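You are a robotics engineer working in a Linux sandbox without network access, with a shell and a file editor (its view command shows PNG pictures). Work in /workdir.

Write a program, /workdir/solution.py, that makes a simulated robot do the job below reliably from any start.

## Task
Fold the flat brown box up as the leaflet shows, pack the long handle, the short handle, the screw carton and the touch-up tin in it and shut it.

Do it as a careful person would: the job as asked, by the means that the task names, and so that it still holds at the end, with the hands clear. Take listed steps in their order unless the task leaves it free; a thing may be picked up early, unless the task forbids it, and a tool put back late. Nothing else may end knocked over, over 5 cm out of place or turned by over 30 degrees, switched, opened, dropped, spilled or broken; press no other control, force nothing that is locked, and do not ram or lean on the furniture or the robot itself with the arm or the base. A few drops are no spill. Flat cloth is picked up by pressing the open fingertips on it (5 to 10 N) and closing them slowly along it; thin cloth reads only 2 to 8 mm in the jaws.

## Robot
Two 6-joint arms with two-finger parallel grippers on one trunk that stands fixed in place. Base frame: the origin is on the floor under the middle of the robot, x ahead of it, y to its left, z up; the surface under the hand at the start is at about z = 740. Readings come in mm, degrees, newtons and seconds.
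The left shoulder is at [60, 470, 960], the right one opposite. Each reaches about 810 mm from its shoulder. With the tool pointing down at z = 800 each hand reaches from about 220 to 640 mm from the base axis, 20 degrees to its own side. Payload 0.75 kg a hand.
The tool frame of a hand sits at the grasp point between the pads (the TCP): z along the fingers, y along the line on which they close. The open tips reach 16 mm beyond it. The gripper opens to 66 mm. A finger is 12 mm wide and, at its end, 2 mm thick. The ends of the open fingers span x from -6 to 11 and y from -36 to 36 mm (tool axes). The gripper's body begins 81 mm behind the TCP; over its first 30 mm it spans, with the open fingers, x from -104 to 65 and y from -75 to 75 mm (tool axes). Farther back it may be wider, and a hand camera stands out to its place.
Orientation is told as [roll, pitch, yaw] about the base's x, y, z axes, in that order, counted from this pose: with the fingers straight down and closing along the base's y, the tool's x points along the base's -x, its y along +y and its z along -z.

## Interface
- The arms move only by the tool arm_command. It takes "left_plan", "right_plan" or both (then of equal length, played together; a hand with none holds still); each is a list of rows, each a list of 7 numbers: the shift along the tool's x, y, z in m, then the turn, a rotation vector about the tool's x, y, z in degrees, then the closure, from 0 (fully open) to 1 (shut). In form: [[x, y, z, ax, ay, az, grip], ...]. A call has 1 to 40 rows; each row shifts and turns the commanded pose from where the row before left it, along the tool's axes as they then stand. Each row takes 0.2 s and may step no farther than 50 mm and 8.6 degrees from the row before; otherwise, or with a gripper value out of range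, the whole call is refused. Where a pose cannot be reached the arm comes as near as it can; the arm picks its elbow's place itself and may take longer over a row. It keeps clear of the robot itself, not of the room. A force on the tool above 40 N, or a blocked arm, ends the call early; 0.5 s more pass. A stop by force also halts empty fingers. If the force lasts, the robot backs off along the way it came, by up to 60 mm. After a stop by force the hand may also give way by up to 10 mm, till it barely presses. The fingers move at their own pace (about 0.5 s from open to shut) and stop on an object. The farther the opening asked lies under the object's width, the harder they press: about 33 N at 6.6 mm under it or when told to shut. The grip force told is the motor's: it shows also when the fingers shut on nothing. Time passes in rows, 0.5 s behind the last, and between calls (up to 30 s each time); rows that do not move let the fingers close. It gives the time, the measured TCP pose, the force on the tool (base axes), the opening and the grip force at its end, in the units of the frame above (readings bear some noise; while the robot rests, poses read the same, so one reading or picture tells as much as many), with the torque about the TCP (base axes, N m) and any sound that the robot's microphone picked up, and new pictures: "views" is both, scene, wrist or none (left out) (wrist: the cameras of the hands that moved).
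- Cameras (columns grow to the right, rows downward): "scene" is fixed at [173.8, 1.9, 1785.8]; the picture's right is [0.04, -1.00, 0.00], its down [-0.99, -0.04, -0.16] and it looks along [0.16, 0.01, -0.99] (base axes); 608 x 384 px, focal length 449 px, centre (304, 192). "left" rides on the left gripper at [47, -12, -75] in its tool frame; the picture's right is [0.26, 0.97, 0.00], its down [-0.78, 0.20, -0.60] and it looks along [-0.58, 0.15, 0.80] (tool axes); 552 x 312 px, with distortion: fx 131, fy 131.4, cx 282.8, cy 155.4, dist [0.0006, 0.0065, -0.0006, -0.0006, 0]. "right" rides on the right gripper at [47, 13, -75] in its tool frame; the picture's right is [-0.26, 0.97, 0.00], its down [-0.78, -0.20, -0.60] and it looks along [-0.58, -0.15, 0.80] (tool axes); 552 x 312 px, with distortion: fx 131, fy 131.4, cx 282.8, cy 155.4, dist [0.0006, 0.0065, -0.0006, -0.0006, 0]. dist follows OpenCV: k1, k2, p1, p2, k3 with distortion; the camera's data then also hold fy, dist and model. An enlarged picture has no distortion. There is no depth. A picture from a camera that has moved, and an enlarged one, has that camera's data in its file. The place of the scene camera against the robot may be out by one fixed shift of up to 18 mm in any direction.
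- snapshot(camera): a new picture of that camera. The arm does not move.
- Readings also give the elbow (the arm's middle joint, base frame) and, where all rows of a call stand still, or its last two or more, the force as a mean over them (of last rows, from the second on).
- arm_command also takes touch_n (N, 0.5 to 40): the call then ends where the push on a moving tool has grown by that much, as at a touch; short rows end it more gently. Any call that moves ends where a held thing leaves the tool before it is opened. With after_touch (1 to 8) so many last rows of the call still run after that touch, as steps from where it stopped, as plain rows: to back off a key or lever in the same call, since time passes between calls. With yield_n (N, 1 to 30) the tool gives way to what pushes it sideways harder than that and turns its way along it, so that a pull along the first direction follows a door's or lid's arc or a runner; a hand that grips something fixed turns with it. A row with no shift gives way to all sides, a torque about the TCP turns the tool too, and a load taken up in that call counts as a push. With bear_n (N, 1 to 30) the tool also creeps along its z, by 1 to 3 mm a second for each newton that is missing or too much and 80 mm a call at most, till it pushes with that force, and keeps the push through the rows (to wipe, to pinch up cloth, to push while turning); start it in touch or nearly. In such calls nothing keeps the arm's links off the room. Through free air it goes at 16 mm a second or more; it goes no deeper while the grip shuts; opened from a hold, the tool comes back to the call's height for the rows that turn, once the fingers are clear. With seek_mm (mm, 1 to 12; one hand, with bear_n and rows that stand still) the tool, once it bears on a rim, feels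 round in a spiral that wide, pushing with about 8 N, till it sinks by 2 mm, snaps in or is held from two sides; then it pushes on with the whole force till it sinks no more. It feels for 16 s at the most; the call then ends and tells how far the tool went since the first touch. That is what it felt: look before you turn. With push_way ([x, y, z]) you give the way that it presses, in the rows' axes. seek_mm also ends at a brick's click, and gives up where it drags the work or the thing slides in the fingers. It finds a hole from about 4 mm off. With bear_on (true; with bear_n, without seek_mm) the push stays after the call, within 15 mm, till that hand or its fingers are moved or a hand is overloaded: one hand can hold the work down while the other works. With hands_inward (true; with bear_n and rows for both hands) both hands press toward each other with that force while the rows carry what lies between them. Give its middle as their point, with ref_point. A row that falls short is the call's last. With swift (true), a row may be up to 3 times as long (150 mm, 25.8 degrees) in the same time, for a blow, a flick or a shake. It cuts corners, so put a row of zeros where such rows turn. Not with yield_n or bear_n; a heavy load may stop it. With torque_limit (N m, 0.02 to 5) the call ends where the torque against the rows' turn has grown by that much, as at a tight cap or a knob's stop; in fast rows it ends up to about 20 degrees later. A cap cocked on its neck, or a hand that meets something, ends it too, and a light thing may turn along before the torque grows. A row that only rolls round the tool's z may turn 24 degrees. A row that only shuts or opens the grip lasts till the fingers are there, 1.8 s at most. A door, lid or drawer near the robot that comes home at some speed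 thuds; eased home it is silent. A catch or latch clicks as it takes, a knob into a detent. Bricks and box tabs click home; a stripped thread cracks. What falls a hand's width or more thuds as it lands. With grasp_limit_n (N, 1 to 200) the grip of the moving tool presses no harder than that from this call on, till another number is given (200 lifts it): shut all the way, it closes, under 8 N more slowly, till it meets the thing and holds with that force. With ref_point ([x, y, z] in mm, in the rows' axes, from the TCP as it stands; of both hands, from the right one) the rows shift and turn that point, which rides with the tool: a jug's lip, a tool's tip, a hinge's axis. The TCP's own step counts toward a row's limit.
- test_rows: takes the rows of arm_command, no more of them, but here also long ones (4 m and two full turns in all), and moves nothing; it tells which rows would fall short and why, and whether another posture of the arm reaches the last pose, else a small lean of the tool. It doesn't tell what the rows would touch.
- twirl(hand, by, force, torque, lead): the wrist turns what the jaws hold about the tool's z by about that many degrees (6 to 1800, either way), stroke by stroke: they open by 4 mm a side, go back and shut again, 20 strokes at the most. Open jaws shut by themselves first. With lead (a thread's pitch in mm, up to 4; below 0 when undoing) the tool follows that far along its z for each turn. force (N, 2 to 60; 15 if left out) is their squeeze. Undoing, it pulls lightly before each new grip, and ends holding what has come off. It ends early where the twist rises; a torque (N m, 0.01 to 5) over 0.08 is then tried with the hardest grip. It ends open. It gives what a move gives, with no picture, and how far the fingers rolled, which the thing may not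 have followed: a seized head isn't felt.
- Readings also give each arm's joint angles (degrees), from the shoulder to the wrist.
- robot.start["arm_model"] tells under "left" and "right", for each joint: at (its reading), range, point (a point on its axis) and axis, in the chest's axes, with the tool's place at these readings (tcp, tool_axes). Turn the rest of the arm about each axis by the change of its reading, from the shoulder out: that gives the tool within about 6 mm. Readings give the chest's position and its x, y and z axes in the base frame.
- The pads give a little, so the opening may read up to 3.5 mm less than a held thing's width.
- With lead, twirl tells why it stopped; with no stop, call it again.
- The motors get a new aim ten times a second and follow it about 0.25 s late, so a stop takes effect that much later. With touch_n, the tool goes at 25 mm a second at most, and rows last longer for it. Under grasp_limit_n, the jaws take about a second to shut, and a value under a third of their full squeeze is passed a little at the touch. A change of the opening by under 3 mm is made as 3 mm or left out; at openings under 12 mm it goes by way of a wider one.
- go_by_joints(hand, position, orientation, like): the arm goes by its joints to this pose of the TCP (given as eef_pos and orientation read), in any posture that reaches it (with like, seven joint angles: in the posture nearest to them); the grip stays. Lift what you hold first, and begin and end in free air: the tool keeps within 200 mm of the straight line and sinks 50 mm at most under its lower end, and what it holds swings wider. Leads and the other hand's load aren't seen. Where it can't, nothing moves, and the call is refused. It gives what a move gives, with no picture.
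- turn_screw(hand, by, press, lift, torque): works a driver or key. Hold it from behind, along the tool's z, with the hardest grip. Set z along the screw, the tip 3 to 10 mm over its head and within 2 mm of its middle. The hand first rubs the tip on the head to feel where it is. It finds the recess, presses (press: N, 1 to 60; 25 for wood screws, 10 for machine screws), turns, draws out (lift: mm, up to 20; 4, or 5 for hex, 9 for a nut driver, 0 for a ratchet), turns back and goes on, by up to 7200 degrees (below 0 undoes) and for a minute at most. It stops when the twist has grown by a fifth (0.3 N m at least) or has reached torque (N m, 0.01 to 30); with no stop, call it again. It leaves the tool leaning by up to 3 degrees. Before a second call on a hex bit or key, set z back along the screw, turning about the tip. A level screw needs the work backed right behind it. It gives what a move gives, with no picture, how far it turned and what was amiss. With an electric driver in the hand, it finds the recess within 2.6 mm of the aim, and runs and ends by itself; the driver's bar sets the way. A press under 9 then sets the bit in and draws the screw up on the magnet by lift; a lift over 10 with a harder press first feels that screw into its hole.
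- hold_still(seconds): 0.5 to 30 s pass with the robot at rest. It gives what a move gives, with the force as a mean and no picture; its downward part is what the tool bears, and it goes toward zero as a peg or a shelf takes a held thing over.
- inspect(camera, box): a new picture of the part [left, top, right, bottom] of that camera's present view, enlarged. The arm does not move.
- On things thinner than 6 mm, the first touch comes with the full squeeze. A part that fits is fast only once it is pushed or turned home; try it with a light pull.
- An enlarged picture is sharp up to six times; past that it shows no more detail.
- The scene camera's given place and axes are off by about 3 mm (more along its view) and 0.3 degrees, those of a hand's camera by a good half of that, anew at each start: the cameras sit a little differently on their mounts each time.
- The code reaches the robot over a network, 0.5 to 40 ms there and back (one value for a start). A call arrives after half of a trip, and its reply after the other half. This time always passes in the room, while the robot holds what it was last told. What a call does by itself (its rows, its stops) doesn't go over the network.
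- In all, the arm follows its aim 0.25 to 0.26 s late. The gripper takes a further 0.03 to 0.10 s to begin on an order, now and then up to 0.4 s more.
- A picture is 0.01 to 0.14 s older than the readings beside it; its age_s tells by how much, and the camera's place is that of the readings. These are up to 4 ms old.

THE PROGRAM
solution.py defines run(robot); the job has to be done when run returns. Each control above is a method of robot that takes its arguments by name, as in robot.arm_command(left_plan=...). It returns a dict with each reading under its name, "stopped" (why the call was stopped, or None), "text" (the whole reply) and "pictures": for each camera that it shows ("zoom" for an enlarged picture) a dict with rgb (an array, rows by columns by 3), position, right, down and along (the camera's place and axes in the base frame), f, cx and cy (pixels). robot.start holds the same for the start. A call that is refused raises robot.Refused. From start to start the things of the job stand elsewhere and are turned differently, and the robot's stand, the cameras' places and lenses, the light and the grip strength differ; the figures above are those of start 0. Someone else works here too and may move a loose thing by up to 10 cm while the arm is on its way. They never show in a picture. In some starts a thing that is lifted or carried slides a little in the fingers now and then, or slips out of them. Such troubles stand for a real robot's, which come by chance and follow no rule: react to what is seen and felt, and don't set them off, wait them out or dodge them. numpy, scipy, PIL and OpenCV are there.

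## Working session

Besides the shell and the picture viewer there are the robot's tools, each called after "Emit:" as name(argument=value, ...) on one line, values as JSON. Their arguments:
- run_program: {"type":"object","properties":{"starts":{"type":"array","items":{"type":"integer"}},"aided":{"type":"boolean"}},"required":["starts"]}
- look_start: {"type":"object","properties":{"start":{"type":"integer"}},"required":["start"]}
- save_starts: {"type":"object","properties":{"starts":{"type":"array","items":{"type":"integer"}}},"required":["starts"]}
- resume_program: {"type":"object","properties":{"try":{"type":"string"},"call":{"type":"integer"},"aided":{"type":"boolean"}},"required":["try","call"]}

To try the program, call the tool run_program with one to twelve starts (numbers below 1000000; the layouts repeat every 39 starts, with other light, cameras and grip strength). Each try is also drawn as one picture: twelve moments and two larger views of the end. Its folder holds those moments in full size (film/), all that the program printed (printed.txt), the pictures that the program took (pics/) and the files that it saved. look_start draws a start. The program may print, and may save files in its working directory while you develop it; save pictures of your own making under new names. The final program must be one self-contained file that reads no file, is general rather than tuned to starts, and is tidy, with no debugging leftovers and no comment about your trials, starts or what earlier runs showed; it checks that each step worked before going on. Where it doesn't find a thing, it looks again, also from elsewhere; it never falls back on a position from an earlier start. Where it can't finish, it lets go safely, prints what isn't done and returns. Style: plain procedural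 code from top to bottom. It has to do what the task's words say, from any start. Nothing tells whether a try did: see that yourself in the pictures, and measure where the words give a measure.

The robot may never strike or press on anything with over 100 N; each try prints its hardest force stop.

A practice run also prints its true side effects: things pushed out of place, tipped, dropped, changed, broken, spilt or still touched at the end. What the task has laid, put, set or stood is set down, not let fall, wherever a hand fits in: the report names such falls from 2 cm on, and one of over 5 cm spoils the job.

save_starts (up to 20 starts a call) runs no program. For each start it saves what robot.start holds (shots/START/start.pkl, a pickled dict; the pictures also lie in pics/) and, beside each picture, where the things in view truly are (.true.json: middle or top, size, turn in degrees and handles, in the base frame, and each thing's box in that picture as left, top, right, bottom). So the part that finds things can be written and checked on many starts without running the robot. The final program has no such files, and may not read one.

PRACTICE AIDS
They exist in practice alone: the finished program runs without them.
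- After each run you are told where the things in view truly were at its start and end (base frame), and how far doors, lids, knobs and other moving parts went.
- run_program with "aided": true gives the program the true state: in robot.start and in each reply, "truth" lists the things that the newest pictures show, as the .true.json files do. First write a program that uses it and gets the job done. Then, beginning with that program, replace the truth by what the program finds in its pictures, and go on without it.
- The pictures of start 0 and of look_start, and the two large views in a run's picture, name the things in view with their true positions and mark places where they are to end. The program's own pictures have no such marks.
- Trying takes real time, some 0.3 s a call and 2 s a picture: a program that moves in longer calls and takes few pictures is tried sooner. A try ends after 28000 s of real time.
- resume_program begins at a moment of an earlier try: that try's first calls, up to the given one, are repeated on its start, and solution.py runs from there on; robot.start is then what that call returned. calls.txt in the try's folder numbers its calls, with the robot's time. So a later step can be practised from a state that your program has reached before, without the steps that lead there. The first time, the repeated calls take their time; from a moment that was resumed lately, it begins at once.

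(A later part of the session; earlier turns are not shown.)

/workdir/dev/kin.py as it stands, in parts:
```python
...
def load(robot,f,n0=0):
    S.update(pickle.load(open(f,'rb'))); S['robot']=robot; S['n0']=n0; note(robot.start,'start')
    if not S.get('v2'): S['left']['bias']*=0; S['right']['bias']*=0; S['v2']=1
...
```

```bash
cd /workdir; cat dev/model0.py dev/cal1.py dev/tips.py dev/dry.py dev/leaf.py dev/mont.py dev/top.py dev/last.sh; ls runs | tail -60 | tr '\n' ' '; ls shots/3 shots/3/pics; cat shots/3/pics/*scene.true.json | head -c 5000
```

```text
import numpy as np, cv2
from scipy.spatial.transform import Rotation as Rot
def rv(v): return cv2.Rodrigues(np.radians(np.asarray(v,float)))[0]
def vec(R): return np.degrees(cv2.Rodrigues(np.ascontiguousarray(R))[0].ravel())
def mirror(half): return half+[(-u,v) for u,v in half[::-1]]
PANELS={
 'base':(None,(0,0),(0,0),mirror([(101.5,-91.5),(101.5,91.5)])),
 'front':('base',(0,-91.5),(-1,0),mirror([(102.3,-139.5),(102.3,-97),(101.3,-91.5)])),
 'top':('front',(0,-139.5),(-1,0),mirror([(98.3,-145.8),(98.3,-139.5)])),
 'inner':('top',(0,-145.8),(-1,0),mirror([(95.5,-191.8),(98.3,-145.8)])),
 'back':('base',(0,91.5),(1,0),mirror([(101,91.5),(101,139.5)])),
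 'lid':('back',(0,139.5),(1,0),mirror([(97,139.5),(97,311.7)])),
 'flap':('lid',(0,311.7),(1,0),mirror([(91.3,311.7),(80.3,350.7)]))}
for s,n in ((-1,'L'),(1,'R')):
    def side(P): return [(s*u,v) for u,v in P][::s]
    PANELS['side'+n]=('base',(s*101.5,0),(0,-s),side([(101.5,-88.5),(148.7,-88.5),(148.7,88.5),(101.5,88.5)]))
    PANELS['fear'+n]=('side'+n,(0,-88.5),(-1,0),side([(104,-147.6),(136.7,-147.6),(146.7,-127.5),(146.7,-88.5),(104,-88.5)]))
    PANELS['bear'+n]=('side'+n,(0,88.5),(1,0),side([(104,88.5),(146.7,88.5),(146.7,123),(136.7,143),(104,143)]))
    PANELS['wing'+n]=('lid',(s*97,0),(0,-s),side([(97,145.5),(104,147),(113,152.5),(121.5,162),(129.5,175),(136.3,189),(136.3,289),(97,304.5)]))
def poses(ang):
    T={'base':(np.eye(3),np.zeros(3))}
    for n,(par,piv,ax,_) in PANELS.items():
        if par:
            R=rv(np.array([*ax,0.])*ang.get(n,0.)); p=np.array([*piv,1.5])
            Rp,tp=T[par]; T[n]=(Rp@R,Rp@(p-R@p)+tp)
    return T
def inside(poly,q,m=0.):
    a=np.array(poly); e=np.roll(a,-1,0)-a; e/=np.linalg.norm(e,axis=1)[:,None]
    d=q[:,None,:2]-a
    return ((e[:,0]*d[...,1]-e[:,1]*d[...,0])>m).all(1)
def samples(step=4):
    out=[]
    for n,(_,_,_,poly) in PANELS.items():
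        a=np.array(poly,float)
        for p,q in zip(a,np.roll(a,-1,0)):
            L=np.linalg.norm(q-p); k=max(1,int(L/step)); t=(q-p)/L
            for i in range(k):
                x=p+(q-p)*(i+.5)/k; o=np.array([t[1],-t[0]])
                if n=='inner' and x[1]<-191 and 35<abs(x[0])<76: continue
                hinge=any(inside(P[3],(x+o*4)[None])[0] for m,P in PANELS.items())
                out.append((n,x,t,hinge))
    return out
def project(pic,c):
    x=c[:,:2]/np.maximum(c[:,2:],1e-3)
    if 'dist' in pic:
        k1,k2,p1,p2,k3=pic['dist']; r2=(x**2).sum(1); g=1+r2*(k1+r2*(k2+r2*k3)); a,b=x.T
        x=np.stack([a*g+2*p1*a*b+p2*(r2+2*a*a),b*g+p1*(r2+2*b*b)+2*p2*a*b],1)
    return x*[pic['f'],pic.get('fy',pic['f'])]+[pic['cx'],pic['cy']]
def campose(pic):
    R=np.array([pic['right'],pic['down'],pic['along']]).T
    U,_,V=np.linalg.svd(R)
    return U@V,np.array(pic['position'],float)
import sys,pickle; sys.path.insert(0,'dev')
from model0 import *
from scipy.ndimage import map_coordinates
from scipy.optimize import least_squares
SM=[s for s in samples() if not s[3]]
X=np.array([[*s[1],3.] for s in SM]); TT=np.array([[*s[2],0] for s in SM]); OO=np.stack([TT[:,1],-TT[:,0],TT[:,2]],1)
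def feats(pic):
    im=cv2.GaussianBlur(pic['rgb'].astype(np.float32),(0,0),0.7); s=im.sum(2)
    return (im[...,0]-im[...,2])/(s+15),s
SL=[]
for s in (-1,1):
    for u in np.arange(40,72,3): SL.append(([s*u,-84.75,2.2],[1,0,0]))
    for v in np.arange(96,136,4): SL.append(([s*102.5,v,2.5],[0,1,0]))
XS=np.array([a for a,b in SL]);TS=np.array([b for a,b in SL],float)
def fit(pic,R,p,rngs=(24,16,10,6,4,3,3)):
    ch,lum=feats(pic); H,W=ch.shape
    for rg in rngs:
        P=X.copy(); P[((p-X)*OO).sum(1)>0,2]=0.5
        c=(P-p)@R; q=project(pic,c); q2=project(pic,(P+TT-p)@R); t=q2-q; sc=np.linalg.norm(t,axis=1); t/=sc[:,None]+1e-9
        n=np.stack([t[:,1],-t[:,0]],1); n*=np.sign(((project(pic,(P+OO-p)@R)-q)*n).sum(1))[:,None]
        ok=(c[:,2]>20)&(q>3).all(1)&(q<[W-3,H-3]).all(1)
        P,q,n,sc=P[ok],q[ok],n[ok],sc[ok]
        d=np.arange(-rg-3,rg+3.01,.5); pts=q[:,None]+d[:,None]*n[:,None]-.5
        C=map_coordinates(ch,[pts[...,1],pts[...,0]],order=1,mode='nearest'); Lm=map_coordinates(lum,[pts[...,1],pts[...,0]],order=1,mode='nearest')
        g=C[:,4:-8]-C[:,8:-4]; a=C[:,:-12]; b=C[:,12:]
        g=g*(a>0.12)*(b<0.03)*(Lm[:,12:]>90)
        k=g.argmax(1); i=np.arange(len(k)); good=(g[i,k]>0.05)&(k>0)&(k<g.shape[1]-1)
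        kk=np.clip(k,1,g.shape[1]-2); den=g[i,kk-1]-2*g[i,kk]+g[i,kk+1]
        off=d[6:-6][kk]+.25*(g[i,kk-1]-g[i,kk+1])/np.where(abs(den)>1e-6,den,1)
        P,tg,n,sc=P[good],(q+off[:,None]*n)[good],n[good],sc[good]
        if rg<=6:
            c=(XS-p)@R; q=project(pic,c); t=project(pic,(XS+TS-p)@R)-q; s2=np.linalg.norm(t,axis=1); t/=s2[:,None]+1e-9; m=np.stack([t[:,1],-t[:,0]],1)
            ok=(c[:,2]>20)&(q>6).all(1)&(q<[W-6,H-6]).all(1)
            d=np.arange(-8,8.01,.5); pts=q[:,None]+d[:,None]*m[:,None]-.5
            Lm=map_coordinates(lum,[pts[...,1],pts[...,0]],order=1,mode='nearest');C=map_coordinates(ch,[pts[...,1],pts[...,0]],order=1,mode='nearest')
            bg=np.minimum(Lm[:,0],Lm[:,-1]); w=np.clip(bg[:,None]*.85-Lm,0,None)
            ok&=(C[:,0]>.12)&(C[:,-1]>.12)&(w.max(1)>.15*bg)
            off=(w*d).sum(1)/(w.sum(1)+1e-6)
            P=np.vstack([P,XS[ok]]);tg=np.vstack([tg,(q+off[:,None]*m)[ok]]);n=np.vstack([n,m[ok]]);sc=np.r_[sc,s2[ok]]
        if len(P)<15: return None
        def res(x): return np.r_[((project(pic,(P-p-x[:3])@(rv(x[3:])@R))-tg)*n).sum(1),x[:3]/20,x[3:]/5]
        o=least_squares(res,np.zeros(6),loss='cauchy',f_scale=max(.5,rg/6),max_nfev=15)
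        p=p+o.x[:3];R=rv(o.x[3:])@R
    cov=np.linalg.inv(o.jac.T@o.jac)
    r=res(o.x)[:-6]
    return R,p,(abs(r)<1).sum(),np.median(abs(r)),np.sqrt(np.diag(cov)),tg
def boxtruth(L):
    parts={}
    for tag,r,_ in L:
        for t in r.get('truth',[]) or []: parts.setdefault(t['name'],t)
    M={'left side':'sideL','right side':'sideR','front wall':'front','wall top':'top','inner wall':'inner','back wall':'back','lid':'lid','lid flap':'flap'}
    A=[];B=[]
    for k,n in M.items():
        t=parts.get('flat brown box '+k)
        if t: A.append(PANELS[n][1]);B.append(t['pivot'][:2])
    A=np.array(A,float);B=np.array(B);a=A-A.mean(0);b=B-B.mean(0)
    yaw=np.degrees(np.arctan2((a[:,0]*b[:,1]-a[:,1]*b[:,0]).sum(),(a*b).sum())); R=rv([0,0,yaw])
    return R,np.r_[B.mean(0)-R[:2,:2]@A.mean(0),740.]
if __name__=='__main__':
    L=pickle.load(open(sys.argv[1]+'/log.pkl','rb'))
    Rb,pb=boxtruth(L); print(vec(Rb),pb); out=[];ims=[]
    for i,(tag,r,_) in enumerate(L):
        if tag not in('cal',): continue
        for h in ('left','right'):
            pic=r['pictures'].get(h)
            if pic is None: continue
            Rc,pc=campose(pic)
            f=fit(pic,Rb.T@Rc,Rb.T@(pc-pb))
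            if f is None: print(i,'fail'); continue
            R,p=Rb@f[0],Rb@f[1]+pb
            tcp=np.array(r[h+'_eef_pos']); E=R@Rc.T
            dt=p+E@(tcp-pc)-tcp
            print(i,h[0],'dtcp',dt.round(1),'rot',vec(E).round(1),'tool',vec(Rc.T@R).round(1),f[2],round(f[3],2),f[4][:3].max().round(1))
            out.append(dict(i=i,h=h,E=E,dt=dt,n=f[2],med=f[3],sd=f[4],r={k:v for k,v in r.items() if k not in('pictures','truth')},Rc=Rc,pc=pc))
            im=pic['rgb'].copy()
            for q in project(pic,(X-f[1])@f[0])[((X-f[1])@f[0])[:,2]>20]: 
                if abs(q).max()<2000: cv2.circle(im,(int(q[0]),int(q[1])),1,(0,255,0),-1)
            ims.append(im)
    pickle.dump((out,L[0][1]['arm_model']),open(sys.argv[1]+'/cal.pkl','wb'))
    cv2.imwrite('/tmp/a.png',np.vstack([np.hstack(ims[k*18:k*18+18:6]) for k in range(3)])[...,::-1])
import sys; sys.path.insert(0,'/workdir/dev')
from kin import *
from scipy.ndimage import map_coordinates
SH=np.array([7.7,-2.0,.205,.141,.431,3.16])
def tipedges(gap,sh=SH,n=14,far=30):
    xa,xb,ka,kb,m,th=sh; P=[];T=[]
    for s in(-1,1):
        y=s*gap/2
        for a,d,ts in (([xb,y,16],[xa-xb,0,0],np.linspace(.15,.85,8)),([xb,y,16],[-kb,0,-1],np.linspace(3,far,n)),([xa,y+s*th,16],[ka,s*m,-1],np.linspace(3,far,n))):
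            for t in ts: P.append(np.array(a)+t*np.array(d));T.append(np.array(d)/np.linalg.norm(d))
    return np.array(P),np.array(T)
def findtips(pic,Rc,pc,gap,sh,rg):
    P,T=tipedges(gap,sh); lum=np.log(cv2.GaussianBlur(pic['rgb'].astype(np.float32).max(2),(0,0),1.)+12)
    q=project(pic,(P-pc)@Rc); t=project(pic,(P+T-pc)@Rc)-q; t/=np.linalg.norm(t,axis=1)[:,None]; n=np.stack([t[:,1],-t[:,0]],1)
    mid=np.array([[3,np.sign(p[1])*(gap/2+3),min(p[2],8)-3] for p in P]); n*=np.sign(((q-project(pic,(mid-pc)@Rc))*n).sum(1))[:,None]
    d=np.arange(-rg-2,rg+2.01,.5); pts=q[:,None]+d[:,None]*n[:,None]-.5
    Lm=np.exp(map_coordinates(lum,[pts[...,1],pts[...,0]],order=1,mode='nearest')); g=Lm[:,4:]-Lm[:,:-4]
    k=g.argmax(1);i=np.arange(len(k));kk=np.clip(k,1,g.shape[1]-2);den=g[i,kk-1]-2*g[i,kk]+g[i,kk+1]
    off=d[2:-2][kk]+.25*(g[i,kk-1]-g[i,kk+1])/np.where(abs(den)>1e-6,den,1)
    H,Wd=lum.shape
    return q+off[:,None]*n,n,(g[i,k]>10)&(k==kk)&(q>4).all(1)&(q<[Wd-4,H-4]).all(1)
def camtool(h,r,pic):
    Rc,pc=campose(pic); p,R=fk(h,qread(h,r)); return R.T@Rc,R.T@(pc-p)
def fitmount(h,r,pic,rgs=(20,10,5,3)):
    Rc,pc=camtool(h,r,pic); gap=r[h+'_finger_gap']; m=np.zeros(3)
    for rg in rgs:
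        tg,n,ok=findtips(pic,Rc,pc+m,gap,SH,rg); P=tipedges(gap)[0]
        s=least_squares(lambda m:np.r_[((project(pic,(P-pc-m)@Rc)-tg)*n).sum(1)[ok],m/10],m,loss='cauchy',f_scale=rg/5); m=s.x
    return m,np.median(abs(s.fun)),ok.sum()
if __name__=='__main__':
    L=pickle.load(open('runs/007_start3/log.pkl','rb'))
    Z=[(L[i-1][1],L[i][1]['pictures']['zoom']) for i in range(len(L)) if L[i][0]=='zoom'][:3]
    x=np.r_[1.6,3.2,SH]
    for rg in(15,8,4,3):
        O=[(pic,*camtool('left',r,pic),r['left_finger_gap']) for r,pic in Z]
        F=[findtips(pic,Rc,pc+[-2.3,*x[:2]],gap,x[2:],rg) for pic,Rc,pc,gap in O]
        def res(x): return np.concatenate([((project(pic,(tipedges(gap,x[2:])[0]-pc-[-2.3,*x[:2]])@Rc)-tg)*n).sum(1)[ok] for (pic,Rc,pc,gap),(tg,n,ok) in zip(O,F)])
        s=least_squares(res,x,loss='cauchy',f_scale=rg/5);x=s.x;print(x.round(3),np.median(abs(s.fun)),len(s.fun))
    SH[:]=x[2:]
    for h in SG:
        A=[]
        for i in range(40):
            r=pickle.load(open(f'shots/{i}/start.pkl','rb')); m,e,n=fitmount(h,r,r['pictures'][h],(6,3,2,2)); A.append([*m,e,n,*(camtool(h,r,r['pictures'][h])[1]+m)])
        A=np.array(A); A=A[(A[:,3]<.2)&(A[:,4]>45)]; print(h,len(A),A.mean(0).round(2),A.std(0).round(2))
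import sys,pickle,json,runpy,types; sys.path.insert(0,'/workdir/dev')
import kin; from kin import *
st=pickle.load(open(f'/workdir/shots/{sys.argv[1]}/start.pkl','rb'))
st['truth']=sum([json.load(open(f'/workdir/shots/{sys.argv[1]}/pics/000_{c}.true.json'))['things'] for c in('scene','left','right')],[])
S['dry']=True
def reply(**kw):
    r=dict(st)
    for h in SG:
        if h in S:
            p,R=fk(h,S[h]['q']); r[h+'_eef_pos']=list(p); r[h+'_orientation']=list(rpy(R))
    r['text']=''; r['pictures']=dict(st['pictures'],zoom=st['pictures']['scene'])
    for k in('left_plan','right_plan'):
        for row in kw.get(k,[]): assert np.linalg.norm(row[:3])<.05 and np.linalg.norm(row[3:6])<8.6,row
    return r
rob=types.SimpleNamespace(start=st,arm_command=reply,inspect=reply,snapshot=reply,hold_still=reply,go_by_joints=reply)
kin.report=lambda h,tag: print(tag,h[0],tobox(aim(h)[0]).round(0),S[h]['q'].round(0)) if len(sys.argv)>2 else None
import collections; S['ang']=collections.defaultdict(float); kin.truth=lambda *a,**k:{}
runpy.run_path('/workdir/solution.py')['run'](rob); print('dry ok')
import sys,json; sys.path.insert(0,'dev')
from kin import *
xs=np.arange(860,380,-2.);ys=np.arange(700,-500,-2.);Y,X=np.meshgrid(ys,xs);P=np.stack([X,Y,X*0+740],-1).reshape(-1,3)
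for i in range(39):
    pic=pickle.load(open(f'shots/{i}/start.pkl','rb'))['pictures']['scene']; R,p=campose(pic)
    q=project(pic,(P-p)@R).reshape(X.shape+(2,)).astype(np.float32)
    im=cv2.remap(cv2.GaussianBlur(pic['rgb'],(0,0),.7),q[...,0],q[...,1],cv2.INTER_LINEAR).astype(float)
    w=im.min(2); m=(w>.72*np.percentile(w,98)).astype(np.uint8); m=cv2.morphologyEx(m,cv2.MORPH_CLOSE,np.ones((5,5)))
    n,lab,st,_=cv2.connectedComponentsWithStats(m); k=[j for j in range(1,n) if st[j,4]>600]; m=np.isin(lab,k)
    pts=np.stack([X[m],Y[m]],1); best=max((((d:=pts@cs(a))<d.min()+8).sum(),a,d.min()) for a in np.arange(-30,30,.5))
    a=best[1]; d=pts@cs(a); e=pts[d<best[2]+12]; e0,e1=e[e[:,1].argmin()],e[e[:,1].argmax()]
    print(i,fmt(e0,0),fmt(e1,0),end=' | ' if i%4<3 else '\n')
import sys
from PIL import Image, ImageDraw
def mont(files,out,cols=3,scale=1.0):
    ims=[Image.open(f).convert('RGB') for f in files]
    w=int(max(i.width for i in ims)*scale);h=int(max(i.height for i in ims)*scale)
    M=Image.new('RGB',(w*cols,h*((len(ims)+cols-1)//cols)))
    for k,i in enumerate(ims):
        i=i.resize((int(i.width*scale),int(i.height*scale)),Image.LANCZOS)
        ImageDraw.Draw(i).text((3,3),files[k].split('/')[-1][:-4],fill=(255,255,0))
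        M.paste(i,(w*(k%cols),h*(k//cols)))
    M.save(out)
if __name__=='__main__':
    mont(sys.argv[4:],sys.argv[1],int(sys.argv[2]),float(sys.argv[3]))
import sys,json; sys.path.insert(0,'dev')
from kin import *
s=.26
xs=np.arange(860,60,-1/s);ys=np.arange(700,-500,-1/s);Y,X=np.meshgrid(ys,xs);P=np.stack([X,Y,X*0+740],-1).reshape(-1,3)
ims=[]
for i in range(39):
    pic=pickle.load(open(f'shots/{i}/start.pkl','rb'))['pictures']['scene']; R,p=campose(pic)
    q=project(pic,(P-p)@R).reshape(X.shape+(2,)).astype(np.float32)
    im=cv2.remap(cv2.GaussianBlur(pic['rgb'],(0,0),.7),q[...,0],q[...,1],cv2.INTER_LINEAR)
    T={t['name']:t for t in json.load(open(f'shots/{i}/pics/000_scene.true.json'))['things']}
    def px(p): return (int((700-p[1])*s),int((860-p[0])*s))
    b=T['flat brown box']
    for n,(_,_,_,poly) in PANELS.items():
        cv2.polylines(im,[np.array([px(rz(b['yaw'])@[*v,0]+b['centre']) for v in poly])],True,(255,160,0))
    for n in('long handle','short handle','screw carton','touch-up tin'):
        if n in T: cv2.circle(im,px(T[n]['centre']),2,(255,0,255),-1)
    for x in(200,400,600): cv2.line(im,px((x,700)),px((x,-500)),(0,200,0))
    cv2.line(im,px((60,0)),px((860,0)),(0,200,0)); cv2.putText(im,str(i),(2,14),0,.55,(255,255,0),2)
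    ims.append(im)
ims+=[ims[0]*0]*3
cv2.imwrite('/tmp/a.png',np.vstack([np.hstack(ims[k*6:k*6+6]) for k in range(7)])[...,::-1])
cd /workdir; cat $(ls -d runs/* | tail -1)/out.txt | cut -c1-${1:-200}
003_start3 004_start21 005_start1 005_start19 006_start3 007_start3 008_start3 009_start3 010_start3 011_start3 012_start3 013_start3 014_start3 015_start3 016_start3 016_start42 016_start81 017_start3 018_start3 019_start3 020_start3 021_start3 022_start3 023_start3 024_start3 025_start3 026_start3 027_start3 028_start3 029_start3 030_start3 031_start3 032_start3 033_start3 034_start3 035_start3 036_start3 037_start3 038_start3 039_start3 040_start3 041_start3 042_start3 043_start3 044_start3 045_start3 046_start3 047_start3 048_start3 049_start3 050_start3 051_start3 052_start3 053_start3 054_start3 055_start3 056_start3 shots/3:
pics
start.pkl

shots/3/pics:
000_left.json
000_left.png
000_left.true.json
000_right.json
000_right.png
000_right.true.json
000_scene.json
000_scene.png
000_scene.true.json
{"time_s": 0.0, "things": [{"name": "flat brown box", "centre": [390.0, 8.0, 741.0], "size": [203.0, 183.0, 3.0], "yaw": -2.0, "tilt": 0, "foot_top_z": [740.0, 743.0], "box": [231, 166, 328, 265]}, {"name": "long handle", "centre": [390.0, -291.0, 748.0], "size": [144.0, 40.0, 16.0], "yaw": 86.0, "tilt": 0, "foot_top_z": [740.0, 756.0], "box": [354, 245, 413, 289]}, {"name": "flat brown box inside", "top": [390.0, 10.0, 743.0], "size": [176.0, 146.0], "yaw": -2.0}, {"name": "short handle", "centre": [464.0, -269.0, 748.0], "size": [96.0, 40.0, 16.0], "yaw": -97.0, "tilt": 0, "foot_top_z": [740.0, 756.0], "box": [368, 220, 408, 254]}, {"name": "screw carton", "centre": [571.0, -197.0, 750.0], "size": [56.0, 34.0, 20.0], "yaw": -23.0, "tilt": 0, "foot_top_z": [740.0, 760.0], "box":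 [368, 177, 393, 201]}, {"name": "touch-up tin", "centre": [543.0, -325.0, 751.0], "size": [36.0, 36.0, 22.0], "yaw": 74.0, "tilt": 0, "foot_top_z": [740.0, 762.0], "box": [413, 212, 428, 228]}, {"name": "flat brown box left side", "centre": [264.0, 12.0, 741.0], "moves": "turns", "axis": [0.03, 1.0, 0.0], "pivot": [288.0, 11.0, 741.0], "now": 0.0, "shut_open": [90.0, 0.0], "box": [219, 231, 288, 281]}, {"name": "flat brown box left front ear", "centre": [260.0, -105.0, 741.0], "handles": [[269.0, -129.0, 741.0]], "moves": "turns", "axis": [-1.0, 0.03, 0.0], "pivot": [261.0, -76.0, 741.0], "now": -0.0, "shut_open": [90.0, 0.0], "box": [279, 266, 308, 289]}, {"name": "flat brown box left back ear", "centre": [268.0, 127.0, 741.0], "handles": [[278.0, 147.0, 741.0]], "moves": "turns", "axis": [1.0, -0.03, 0.0], "pivot": [266.0, 100.0, 741.0], "now": 0.0, "shut_open": [90.0, 0.0], "box": [204, 225, 228, 246]}, {"name": "flat brown box front wall", "centre": [386.0, -108.0, 741.0], "moves": "turns", "axis": [-1.0, 0.03, 0.0], "pivot": [387.0, -84.0, 741.0], "now": -0.0, "shut_open": [90.0, 0.0], "box": [290, 198, 345, 275]}, {"name": "flat brown box wall top", "centre": [385.0, -135.0, 741.0], "moves": "turns", "axis": [-1.0, 0.03, 0.0], "pivot": [385.0, -132.0, 741.0], "now": -0.0, "shut_open": [90.0, 0.0], "box": [307, 208, 346, 275]}, {"name": "flat brown box back wall", "centre": [393.0, 124.0, 741.0], "moves": "turns", "axis": [1.0, -0.03, 0.0], "pivot": [393.0, 99.0, 741.0], "now": -0.0, "shut_open": [90.0, 0.0], "box": [218, 158, 268, 226]}, {"name": "flat brown box inner wall", "centre": [384.0, -162.0, 741.0], "handles": [[384.0, -178.0, 741.0]], "moves": "turns", "axis": [-1.0, 0.03, 0.0], "pivot": [385.0, -138.0, 741.0], "now": 0.0, "shut_open": [90.0, 0.0], "box":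 [309, 209, 361, 283]}, {"name": "flat brown box right side", "centre": [515.0, 4.0, 741.0], "moves": "turns", "axis": [-0.03, -1.0, 0.0], "pivot": [491.0, 5.0, 741.0], "now": 0.0, "shut_open": [90.0, 0.0], "box": [270, 152, 336, 197]}, {"name": "flat brown box left lid wing", "centre": [281.0, 241.0, 741.0], "handles": [[268.0, 252.0, 741.0]], "moves": "turns", "axis": [0.03, 1.0, 0.0], "pivot": [300.0, 237.0, 741.0], "now": 0.0, "shut_open": [90.0, 0.0]}, {"name": "flat brown box right front ear", "centre": [511.0, -113.0, 741.0], "handles": [[506.0, -136.0, 741.0]], "moves": "turns", "axis": [-1.0, 0.03, 0.0], "pivot": [513.0, -84.0, 741.0], "now": -0.0, "shut_open": [90.0, 0.0], "box": [328, 183, 354, 207]}]}
```

```bash
cd /workdir; python3 dev/top.py; python3 -c "
from PIL import Image; print(Image.open('/tmp/a.png').size)"; cat start0/pics/000_scene.json; python3 - <<'E'
import pickle
s=pickle.load(open('/workdir/shots/3/start.pkl','rb'))
print(s.keys()); print(s['text'][:3000])
E
```

```text
(1872, 1463)
{"position": [173.8, 1.9, 1785.8], "right": [0.037, -0.9993, 0.0], "down": [-0.9869, -0.0365, -0.1572], "along": [0.1571, 0.0058, -0.9876], "f": 448.6, "cx": 304.0, "cy": 192.0, "age_s": 0.117}dict_keys(['stopped', 'text', 'clock', 'left_eef_pos', 'left_orientation', 'left_ft_force', 'left_torque', 'left_finger_gap', 'left_grasp_force', 'left_joint angles', 'left_elbow', 'right_eef_pos', 'right_orientation', 'right_ft_force', 'right_torque', 'right_finger_gap', 'right_grasp_force', 'right_joint angles', 'right_elbow', 'chest position', 'chest axes', 'pictures', 'arm_model'])
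clock: 0.0
left_eef_pos: [289.3, 2.5, 945.7]
left_orientation: [0.7, 0.4, -0.2]
left_ft_force: [0.0, 0.4, -0.3]
left_torque: [-0.01, 0.04, 0.01]
left_finger_gap: 66.0
left_grasp_force: 0.1
left_joint angles: [63.8, 36.0, 0.0, 58.3, 0.1, 86.5, 63.6]
left_elbow: [159.0, 269.0, 1168.1]
right_eef_pos: [422.1, -394.1, 1043.2]
right_orientation: [-0.2, 0.6, 0.0]
right_ft_force: [-0.7, -0.8, -0.1]
right_torque: [-0.08, 0.02, -0.01]
right_finger_gap: 66.0
right_grasp_force: 0.0
right_joint angles: [11.9, 2.5, 0.0, 90.3, -0.1, 87.9, 11.8]
right_elbow: [131.1, -455.1, 1257.2]
chest position: [-0.2, 0.1, 960.1]
chest axes: [[1.0, -0.0002, 0.0], [0.0002, 1.0, 0.0], [0.0, 0.0, 1.0]]
```

View /tmp/a.png

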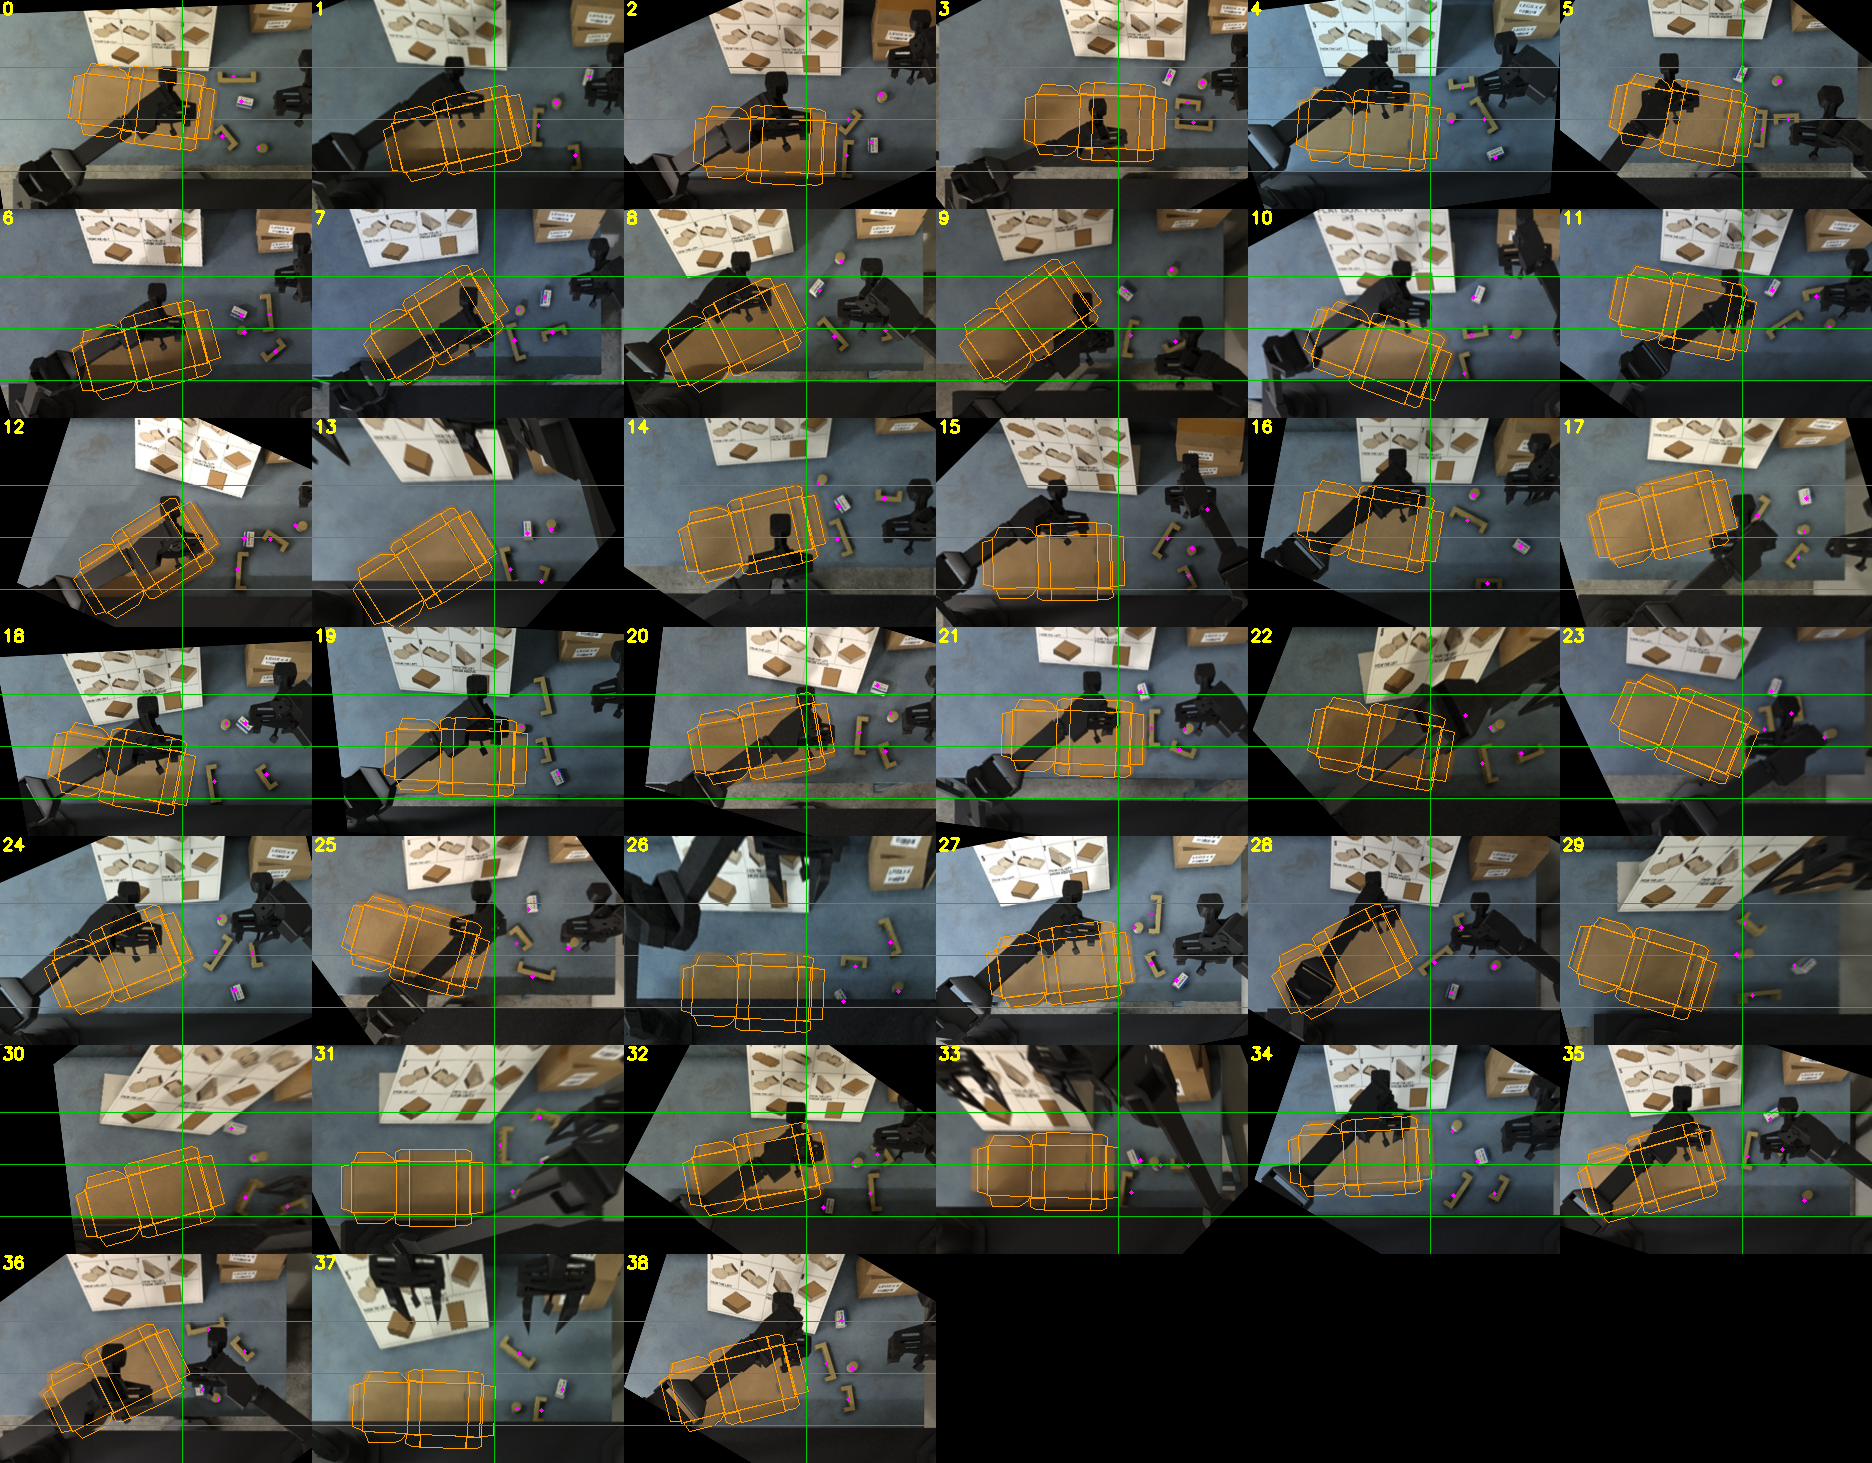

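```bash
cd /workdir; python3 - <<'E'
import pickle,numpy as np
np.set_printoptions(suppress=True,linewidth=170)
for i in range(40):
    s=pickle.load(open(f'/workdir/shots/{i}/start.pkl','rb')); p=s['pictures']['scene']
    print(i,np.round(p['position']).astype(int),np.round(p['along'],2),round(p['f']),p['rgb'].shape[:2],'dist' in p,s['pictures']['left']['rgb'].shape[:2],round(s['pictures']['left']['f']),end=' | ' if i%2==0 else '\n')
E
ls runs/056_start3 runs/056_start3/pics; cat runs/056_start3/pics/*zoom*.json | head -c 600; python3 -c "
from PIL import Image; import glob
print([Image.open(f).size for f in glob.glob('/workdir/runs/056_start3/pics/*.png')])"
```

```text
0 [ 174    2 1786] [ 0.16  0.01 -0.99] 449 (384, 608) False (312, 552) 131 | 1 [  62 -116 1825] [ 0.24  0.1  -0.97] 369 (384, 608) False (312, 552) 131
2 [ 131 -110 1758] [ 0.27  0.12 -0.96] 492 (384, 608) False (312, 552) 131 | 3 [  86 -221 2066] [ 0.27  0.14 -0.95] 528 (384, 608) False (312, 552) 131
4 [  44   73 1738] [ 0.34  0.05 -0.94] 528 (384, 608) False (312, 552) 131 | 5 [ 285  161 1761] [ 0.12 -0.1  -0.99] 427 (384, 608) False (312, 552) 131
6 [  25 -161 2139] [ 0.26  0.04 -0.97] 528 (384, 608) False (312, 552) 131 | 7 [  -2   83 2109] [ 0.32 -0.02 -0.95] 528 (384, 608) False (312, 552) 131
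8 [ 107  -12 1850] [ 0.28  0.04 -0.96] 499 (384, 608) False (312, 552) 131 | 9 [ 248  187 1875] [ 0.1  -0.08 -0.99] 319 (384, 608) False (312, 552) 131
10 [-129 -210 2064] [ 0.32  0.17 -0.93] 528 (384, 608) False (312, 552) 131 | 11 [   9  290 2090] [ 0.27 -0.19 -0.95] 528 (384, 608) False (312, 552) 131
12 [ 133   -5 1867] [ 0.18 -0.08 -0.98] 523 (384, 608) False (312, 552) 131 | 13 [-167 -449 1456] [ 0.52  0.55 -0.66] 520 (384, 608) False (312, 552) 131
14 [ 247  121 1820] [ 0.16 -0.11 -0.98] 394 (384, 608) False (312, 552) 131 | 15 [ -34 -301 2125] [ 0.24  0.24 -0.94] 519 (384, 608) False (312, 552) 131
16 [  10  160 1807] [ 0.38 -0.17 -0.91] 528 (384, 608) False (312, 552) 131 | 17 [ 249  455 1792] [ 0.08 -0.27 -0.96] 378 (384, 608) False (312, 552) 131
18 [  67  -22 1829] [ 0.23  0.01 -0.97] 528 (384, 608) False (312, 552) 131 | 19 [ 116    7 1734] [ 0.28 -0.02 -0.96] 513 (384, 608) False (312, 552) 131
20 [ 128   71 1774] [ 0.29 -0.09 -0.95] 528 (384, 608) False (312, 552) 131 | 21 [ -25   99 2039] [ 0.38 -0.05 -0.92] 528 (384, 608) False (312, 552) 131
22 [-130  516 1543] [ 0.46 -0.5  -0.73] 428 (384, 608) False (312, 552) 131 | 23 [ 296  414 1735] [ 0.17 -0.34 -0.92] 346 (384, 608) False (312, 552) 131
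24 [  70    3 1778] [ 0.26  0.11 -0.96] 462 (384, 608) False (312, 552) 131 | 25 [ 163  330 1816] [ 0.16 -0.22 -0.96] 414 (384, 608) False (312, 552) 131
26 [-139   -4 1468] [ 0.42 -0.03 -0.91] 271 (384, 608) False (312, 552) 131 | 27 [ 128   64 1752] [ 0.25  0.05 -0.97] 463 (384, 608) False (312, 552) 131
28 [ -10  274 2159] [ 0.27 -0.16 -0.95] 528 (384, 608) False (312, 552) 131 | 29 [ 159  978 1407] [ 0.19 -0.73 -0.65] 386 (384, 608) False (312, 552) 131
30 [ 232  752 1426] [ 0.09 -0.77 -0.63] 399 (384, 608) False (312, 552) 131 | 31 [  14  798 1571] [ 0.29 -0.6  -0.74] 363 (384, 608) False (312, 552) 131
32 [ 162  122 1777] [ 0.18 -0.13 -0.98] 498 (384, 608) False (312, 552) 131 | 33 [-365 -636 1647] [ 0.55  0.57 -0.61] 528 (384, 608) False (312, 552) 131
34 [  44  185 1795] [ 0.3  -0.18 -0.94] 523 (384, 608) False (312, 552) 131 | 35 [  90  129 1871] [ 0.25 -0.08 -0.97] 522 (384, 608) False (312, 552) 131
36 [ 212  -85 1800] [ 0.15  0.11 -0.98] 368 (384, 608) False (312, 552) 131 | 37 [-138   -8 1468] [ 0.43 -0.05 -0.9 ] 295 (384, 608) False (312, 552) 131
38 [  20  259 1753] [ 0.34 -0.2  -0.92] 528 (384, 608) False (312, 552) 131 | 39 [-174  112 2044] [ 0.43 -0.1  -0.9 ] 528 (384, 608) False (312, 552) 131
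runs/056_start3:
calls.txt
film
film.png
log.pkl
out.txt
pics
printed.txt
solution.py

runs/056_start3/pics:
263_zoom.json
263_zoom.png
266_zoom.json
266_zoom.png
{"position": [85.9, -221.4, 2065.5], "right": [0.4667, -0.8844, 0.0], "down": [-0.8415, -0.444, -0.3077], "along": [0.2721, 0.1436, -0.9515], "f": 1007.8, "cx": 372.8, "cy": 175.8, "age_s": 0.088}{"position": [85.9, -221.4, 2065.5], "right": [0.4667, -0.8844, 0.0], "down": [-0.8415, -0.444, -0.3077], "along": [0.2721, 0.1436, -0.9515], "f": 1007.8, "cx": 370.9, "cy": 173.9, "age_s": 0.126}[(608, 384), (608, 384)]
```

```bash
cd /workdir; ls runs/009_start3/pics/*.png | head -30 | tr '\n' ' '; python3 dev/mont.py /tmp/a.png 3 1 $(ls runs/009_start3/pics/*right.png | sed -n '2p;3p;5p') shots/17/pics/000_right.png shots/9/pics/000_right.png shots/25/pics/000_left.png
python3 - <<'E'
import json,numpy as np
N=('long handle','short handle','screw carton','touch-up tin')
zs=set()
for i in range(39):
    T={}
    for c in ('scene','left','right'):
        for t in json.load(open(f'/workdir/shots/{i}/pics/000_{c}.true.json'))['things']: T[t['name']]=t
    b=T['flat brown box']; zs.add(b['centre'][2])
    s=f"{i} box {b['centre'][0]:.0f},{b['centre'][1]:.0f},{b['yaw']:.0f}:"
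    for n in N:
        if n in T:
            c=T[n]['centre']; d=np.hypot(c[0]-60,c[1]+470); a=np.degrees(np.arctan2(c[1]+470,c[0]-60))
            if d>575 or c[0]<270: s+=f" {n[:5]}({c[0]:.0f},{c[1]:.0f}) d{d:.0f} rel{(T[n]['yaw']-a+90)%180-90:.0f}"
        else: s+=' ?'+n
    print(s)
print(zs, {n:T[n]['size'] for n in T if 'size' in T[n]})
E
```

```text
runs/009_start3/pics/000_left.png runs/009_start3/pics/000_right.png runs/009_start3/pics/000_scene.png runs/009_start3/pics/003_scene.png runs/009_start3/pics/004_left.png runs/009_start3/pics/005_left.png runs/009_start3/pics/007_left.png runs/009_start3/pics/008_left.png runs/009_start3/pics/010_left.png runs/009_start3/pics/011_left.png runs/009_start3/pics/013_left.png runs/009_start3/pics/014_zoom.png runs/009_start3/pics/018_right.png runs/009_start3/pics/020_right.png runs/009_start3/pics/021_right.png runs/009_start3/pics/023_right.png runs/009_start3/pics/024_right.png runs/009_start3/pics/026_right.png runs/009_start3/pics/027_right.png runs/009_start3/pics/029_zoom.png runs/009_start3/pics/060_right.png runs/009_start3/pics/061_right.png runs/009_start3/pics/062_right.png runs/009_start3/pics/064_right.png runs/009_start3/pics/065_right.png runs/009_start3/pics/066_right.png runs/009_start3/pics/067_right.png runs/009_start3/pics/068_right.png runs/009_start3/pics/070_right.png runs/009_start3/pics/071_right.png 0 box 444,77,-7:
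1 box 360,67,13: short(263,-312) d257 rel-31
2 box 300,78,-3: long (261,-157) d372 rel-60
3 box 390,8,-2: screw(571,-197) d579 rel-51
4 box 359,158,-4: short(524,-124) d579 rel61 screw(255,-253) d292 rel63
5 box 387,150,-11: screw(573,-2) d694 rel-67 touch(546,-143) d586 rel-34
6 box 332,63,15:
7 box 451,159,31:
8 box 405,210,26: screw(545,-50) d642 rel-80 touch(659,-137) d685 rel-0
9 box 471,275,35: screw(547,-28) d658 rel8 touch(628,-207) d626 rel47
10 box 279,131,-20: long (227,-133) d376 rel-49
11 box 447,151,-12: screw(547,-118) d601 rel-66
12 box 357,78,32:
13 box 319,203,32: short(230,-184) d333 rel-77
14 box 427,132,13: touch(609,-47) d693 rel72
15 box 307,169,1: short(254,-271) d278 rel-19
16 box 434,152,-10: short(222,-222) d296 rel33 touch(563,-167) d587 rel63
17 box 486,228,14: long (484,-58) d591 rel-77
18 box 304,153,-11: long (267,-125) d402 rel-51
19 box 360,66,-2: long (601,-190) d609 rel-15
20 box 440,95,10: screw(636,-275) d608 rel52
21 box 433,96,-2: screw(608,-85) d670 rel-19
22 box 398,112,-11:
23 box 442,151,-22: screw(611,-114) d656 rel-55
24 box 407,173,22: screw(264,-201) d338 rel-33 touch(541,-144) d581 rel70
25 box 417,227,-16: screw(577,-134) d617 rel-28
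26 box 256,125,-2: screw(224,-145) d364 rel-34 touch(263,-356) d233 rel77
27 box 371,148,7: long (557,-127) d604 rel-39 touch(507,-63) d605 rel-17
28 box 407,261,27: screw(258,-82) d436 rel-79
29 box 333,310,-17: long (246,-39) d469 rel29 short(522,-10) d652 rel4 touch(405,20) d599 rel43
30 box 293,48,15: short(238,-406) d189 rel-88
31 box 311,235,0: long (474,-26) d607 rel-49 short(582,-174) d600 rel40
32 box 392,114,11: screw(235,-69) d438 rel-74
33 box 372,190,-1:
34 box 430,191,3: touch(527,-86) d605 rel27
35 box 387,274,16: long (433,-22) d583 rel-60 screw(573,-108) d628 rel85 touch(263,-241) d306 rel15
36 box 401,183,26: long (570,-100) d630 rel66
37 box 263,191,-2: short(260,-181) d351 rel-61 touch(266,-91) d431 rel-79
38 box 378,200,14: screw(603,-135) d638 rel-26
{741.0} {'flat brown box': [203.0, 183.0, 3.0], 'long handle': [144.0, 40.0, 16.0], 'flat brown box inside': [176.0, 146.0], 'short handle': [96.0, 40.0, 16.0], 'screw carton': [56.0, 34.0, 20.0], 'touch-up tin': [36.0, 36.0, 22.0]}
```

View /tmp/a.png

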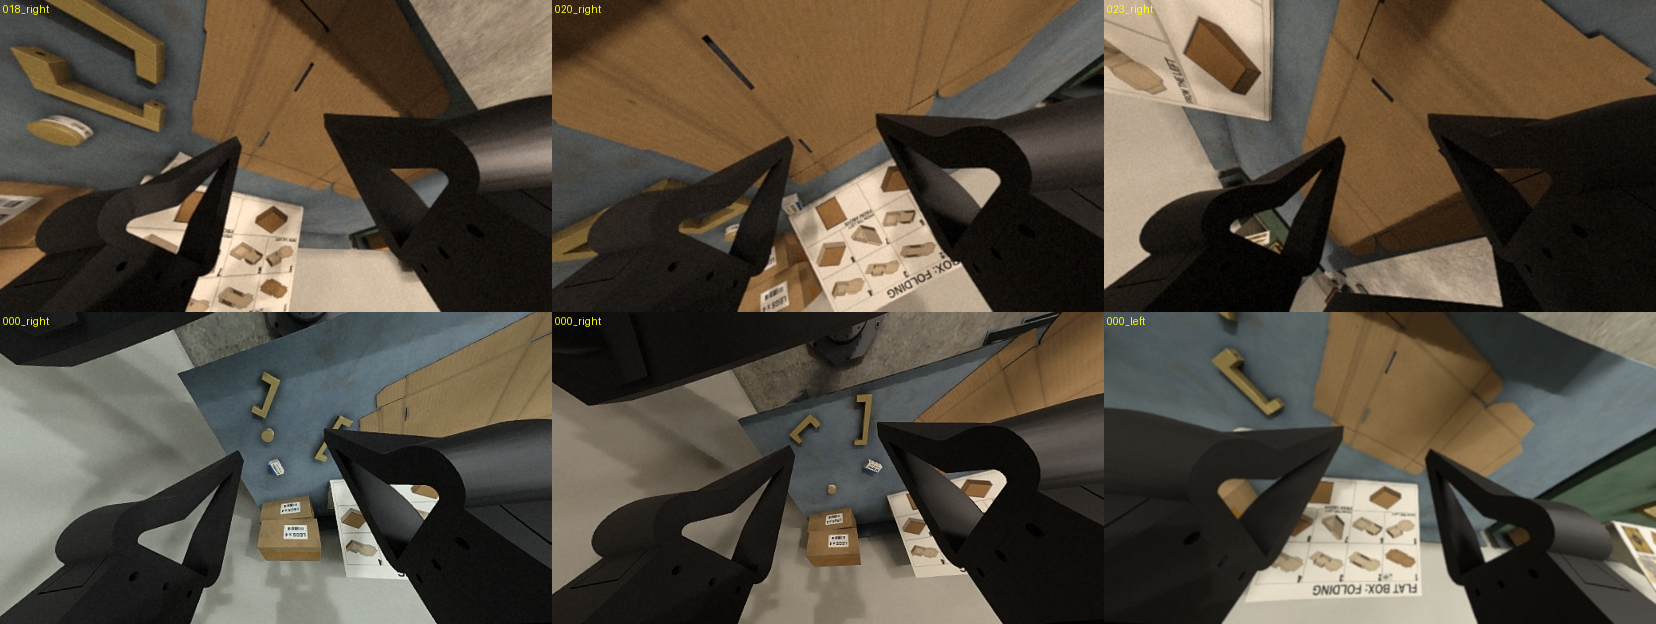

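```bash
cd /workdir; python3 - <<'E'
import pickle,glob,re,collections
seen=collections.OrderedDict(); keys=set()
for f in sorted(glob.glob('runs/0[1-5]*/log.pkl')):
    try: L=pickle.load(open(f,'rb'))
    except Exception as e: continue
    for tag,r,_ in L:
        keys|=set(r.keys())
        ex=[l for l in r['text'].split('\n') if not l.startswith(('clock','left_','right_','chest','left joints','right joints'))]
        for l in ex+['STOPPED='+str(r.get('stopped'))]:
            k=re.sub(r'-?[\d.]+','#',l)
            if k not in seen: seen[k]=(f[5:8],l)
print(keys)
for k,v in seen.items(): print(v[0],v[1][:330])
E
```

```text
{'1.63 times; it has an f, cx and cy of its own', '6.00 times; it has an f, cx and cy of its own', 'text', 'left_orientation', 'left_joint angles', 'heard', 'stopped in row 10 (right hand)', 'stopped in row 3 (right hand)', 'left hand out of reach, approached as far as the arm can', 'left_eef_pos', 'right_mean force', '3.75 times; it has an f, cx and cy of its own', '2.43 times; it has an f, cx and cy of its own', 'stopped in row 13 (left hand)', '2.38 times; it has an f, cx and cy of its own', '2.44 times; it has an f, cx and cy of its own', '2.52 times; it has an f, cx and cy of its own', '2.37 times; it has an f, cx and cy of its own', 'stopped in row 4 (right hand)', '2.46 times; it has an f, cx and cy of its own', 'left_torque', 'left_mean force', "left joints allow a turn about the tool's z of", '2.49 times; it has an f, cx and cy of its own', '6.91 times; it has an f, cx and cy of its own', 'stopped in row 6 (right hand)', 'stops so far', '2.12 times; it has an f, cx and cy of its own', '1.91 times; it has an f, cx and cy of its own', '1.85 times; it has an f, cx and cy of its own', 'right_eef_pos', 'right_joint angles', 'stopped in row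 3 (left hand)', 'right_ft_force', '2.51 times; it has an f, cx and cy of its own', '3.78 times; it has an f, cx and cy of its own', '2.17 times; it has an f, cx and cy of its own', 'stopped in row 5 (right hand)', '1.72 times; it has an f, cx and cy of its own', 'stopped in row 9 (right hand)', 'stopped in row 1 (left hand)', 'right hand out of reach, approached as far as the arm can', 'left_grasp_force', '2.15 times; it has an f, cx and cy of its own', 'clock', 'arm_model', 'left_finger_gap', 'right_elbow', 'stopped in row 2 (right hand)', 'stopped', 'right_grasp_force', '1.83 times; it has an f, cx and cy of its own', 'right_orientation', 'chest position', 'pictures', 'right_finger_gap', 'chest axes', 'truth', 'right_torque', '3.66 times; it has an f, cx and cy of its own', 'stopped in row 9 (left hand)', '2.16 times; it has an f, cx and cy of its own', '1.90 times; it has an f, cx and cy of its own', '2.48 times; it has an f, cx and cy of its own', '2.47 times; it has an f, cx and cy of its own', '3.76 times; it has an f, cx and cy of its own', '1.86 times; it has an f, cx and cy of its own', '1.89 times; it has an f, cx and cy of its own', '1.88 times; it has an f, cx and cy of its own', '3.73 times; it has an f, cx and cy of its own', 'left_ft_force', 'stopped in row 5 (left hand)', "right joints allow a turn about the tool's z of", 'left_elbow', 'stopped in row 7 (left hand)', '2.50 times; it has an f, cx and cy of its own'}
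010 STOPPED=None
010 3.75 times; it has an f, cx and cy of its own
013 right hand out of reach, approached as far as the arm can: row 12 (row 12: the arm would meet the other arm; short by 4.0 mm and 0.0 degrees)
014 right hand out of reach, approached as far as the arm can: row 5 (row 5: the arm would meet the robot's body; short by 6.0 mm and 0.0 degrees)
017 stops so far: 1, the hardest at 45 N
017 stopped in row 7 (left hand): the force on the tool passed its limit at 45 N (the readings are from after the stop); the commanded pose is now the measured one
017 STOPPED=stopped in row 7 (left hand): the force on the tool passed its limit at 45 N (the readings are from after the stop); the commanded pose is now the measured one
025 left hand out of reach, approached as far as the arm can: row 4 (row 4: the arm would meet the robot's body; short by 16.0 mm and 0.0 degrees)
028 stops so far: 1
028 stopped in row 1 (left hand): the arm was blocked (hand on something outside); the commanded pose is now the measured one
028 STOPPED=stopped in row 1 (left hand): the arm was blocked (hand on something outside); the commanded pose is now the measured one
038 stopped in row 9 (right hand): the force on the tool passed its limit at 46 N (the readings are from after the stop); the commanded pose is now the measured one
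038 STOPPED=stopped in row 9 (right hand): the force on the tool passed its limit at 46 N (the readings are from after the stop); the commanded pose is now the measured one
040 stopped in row 6 (right hand): the held thing left the tool; the commanded pose is now the measured one
040 STOPPED=stopped in row 6 (right hand): the held thing left the tool; the commanded pose is now the measured one
044 left hand out of reach, approached as far as the arm can: row 17 (row 17: the arm would meet the other arm; short by 8.0 mm and 5.0 degrees)
044 heard: click, click
```

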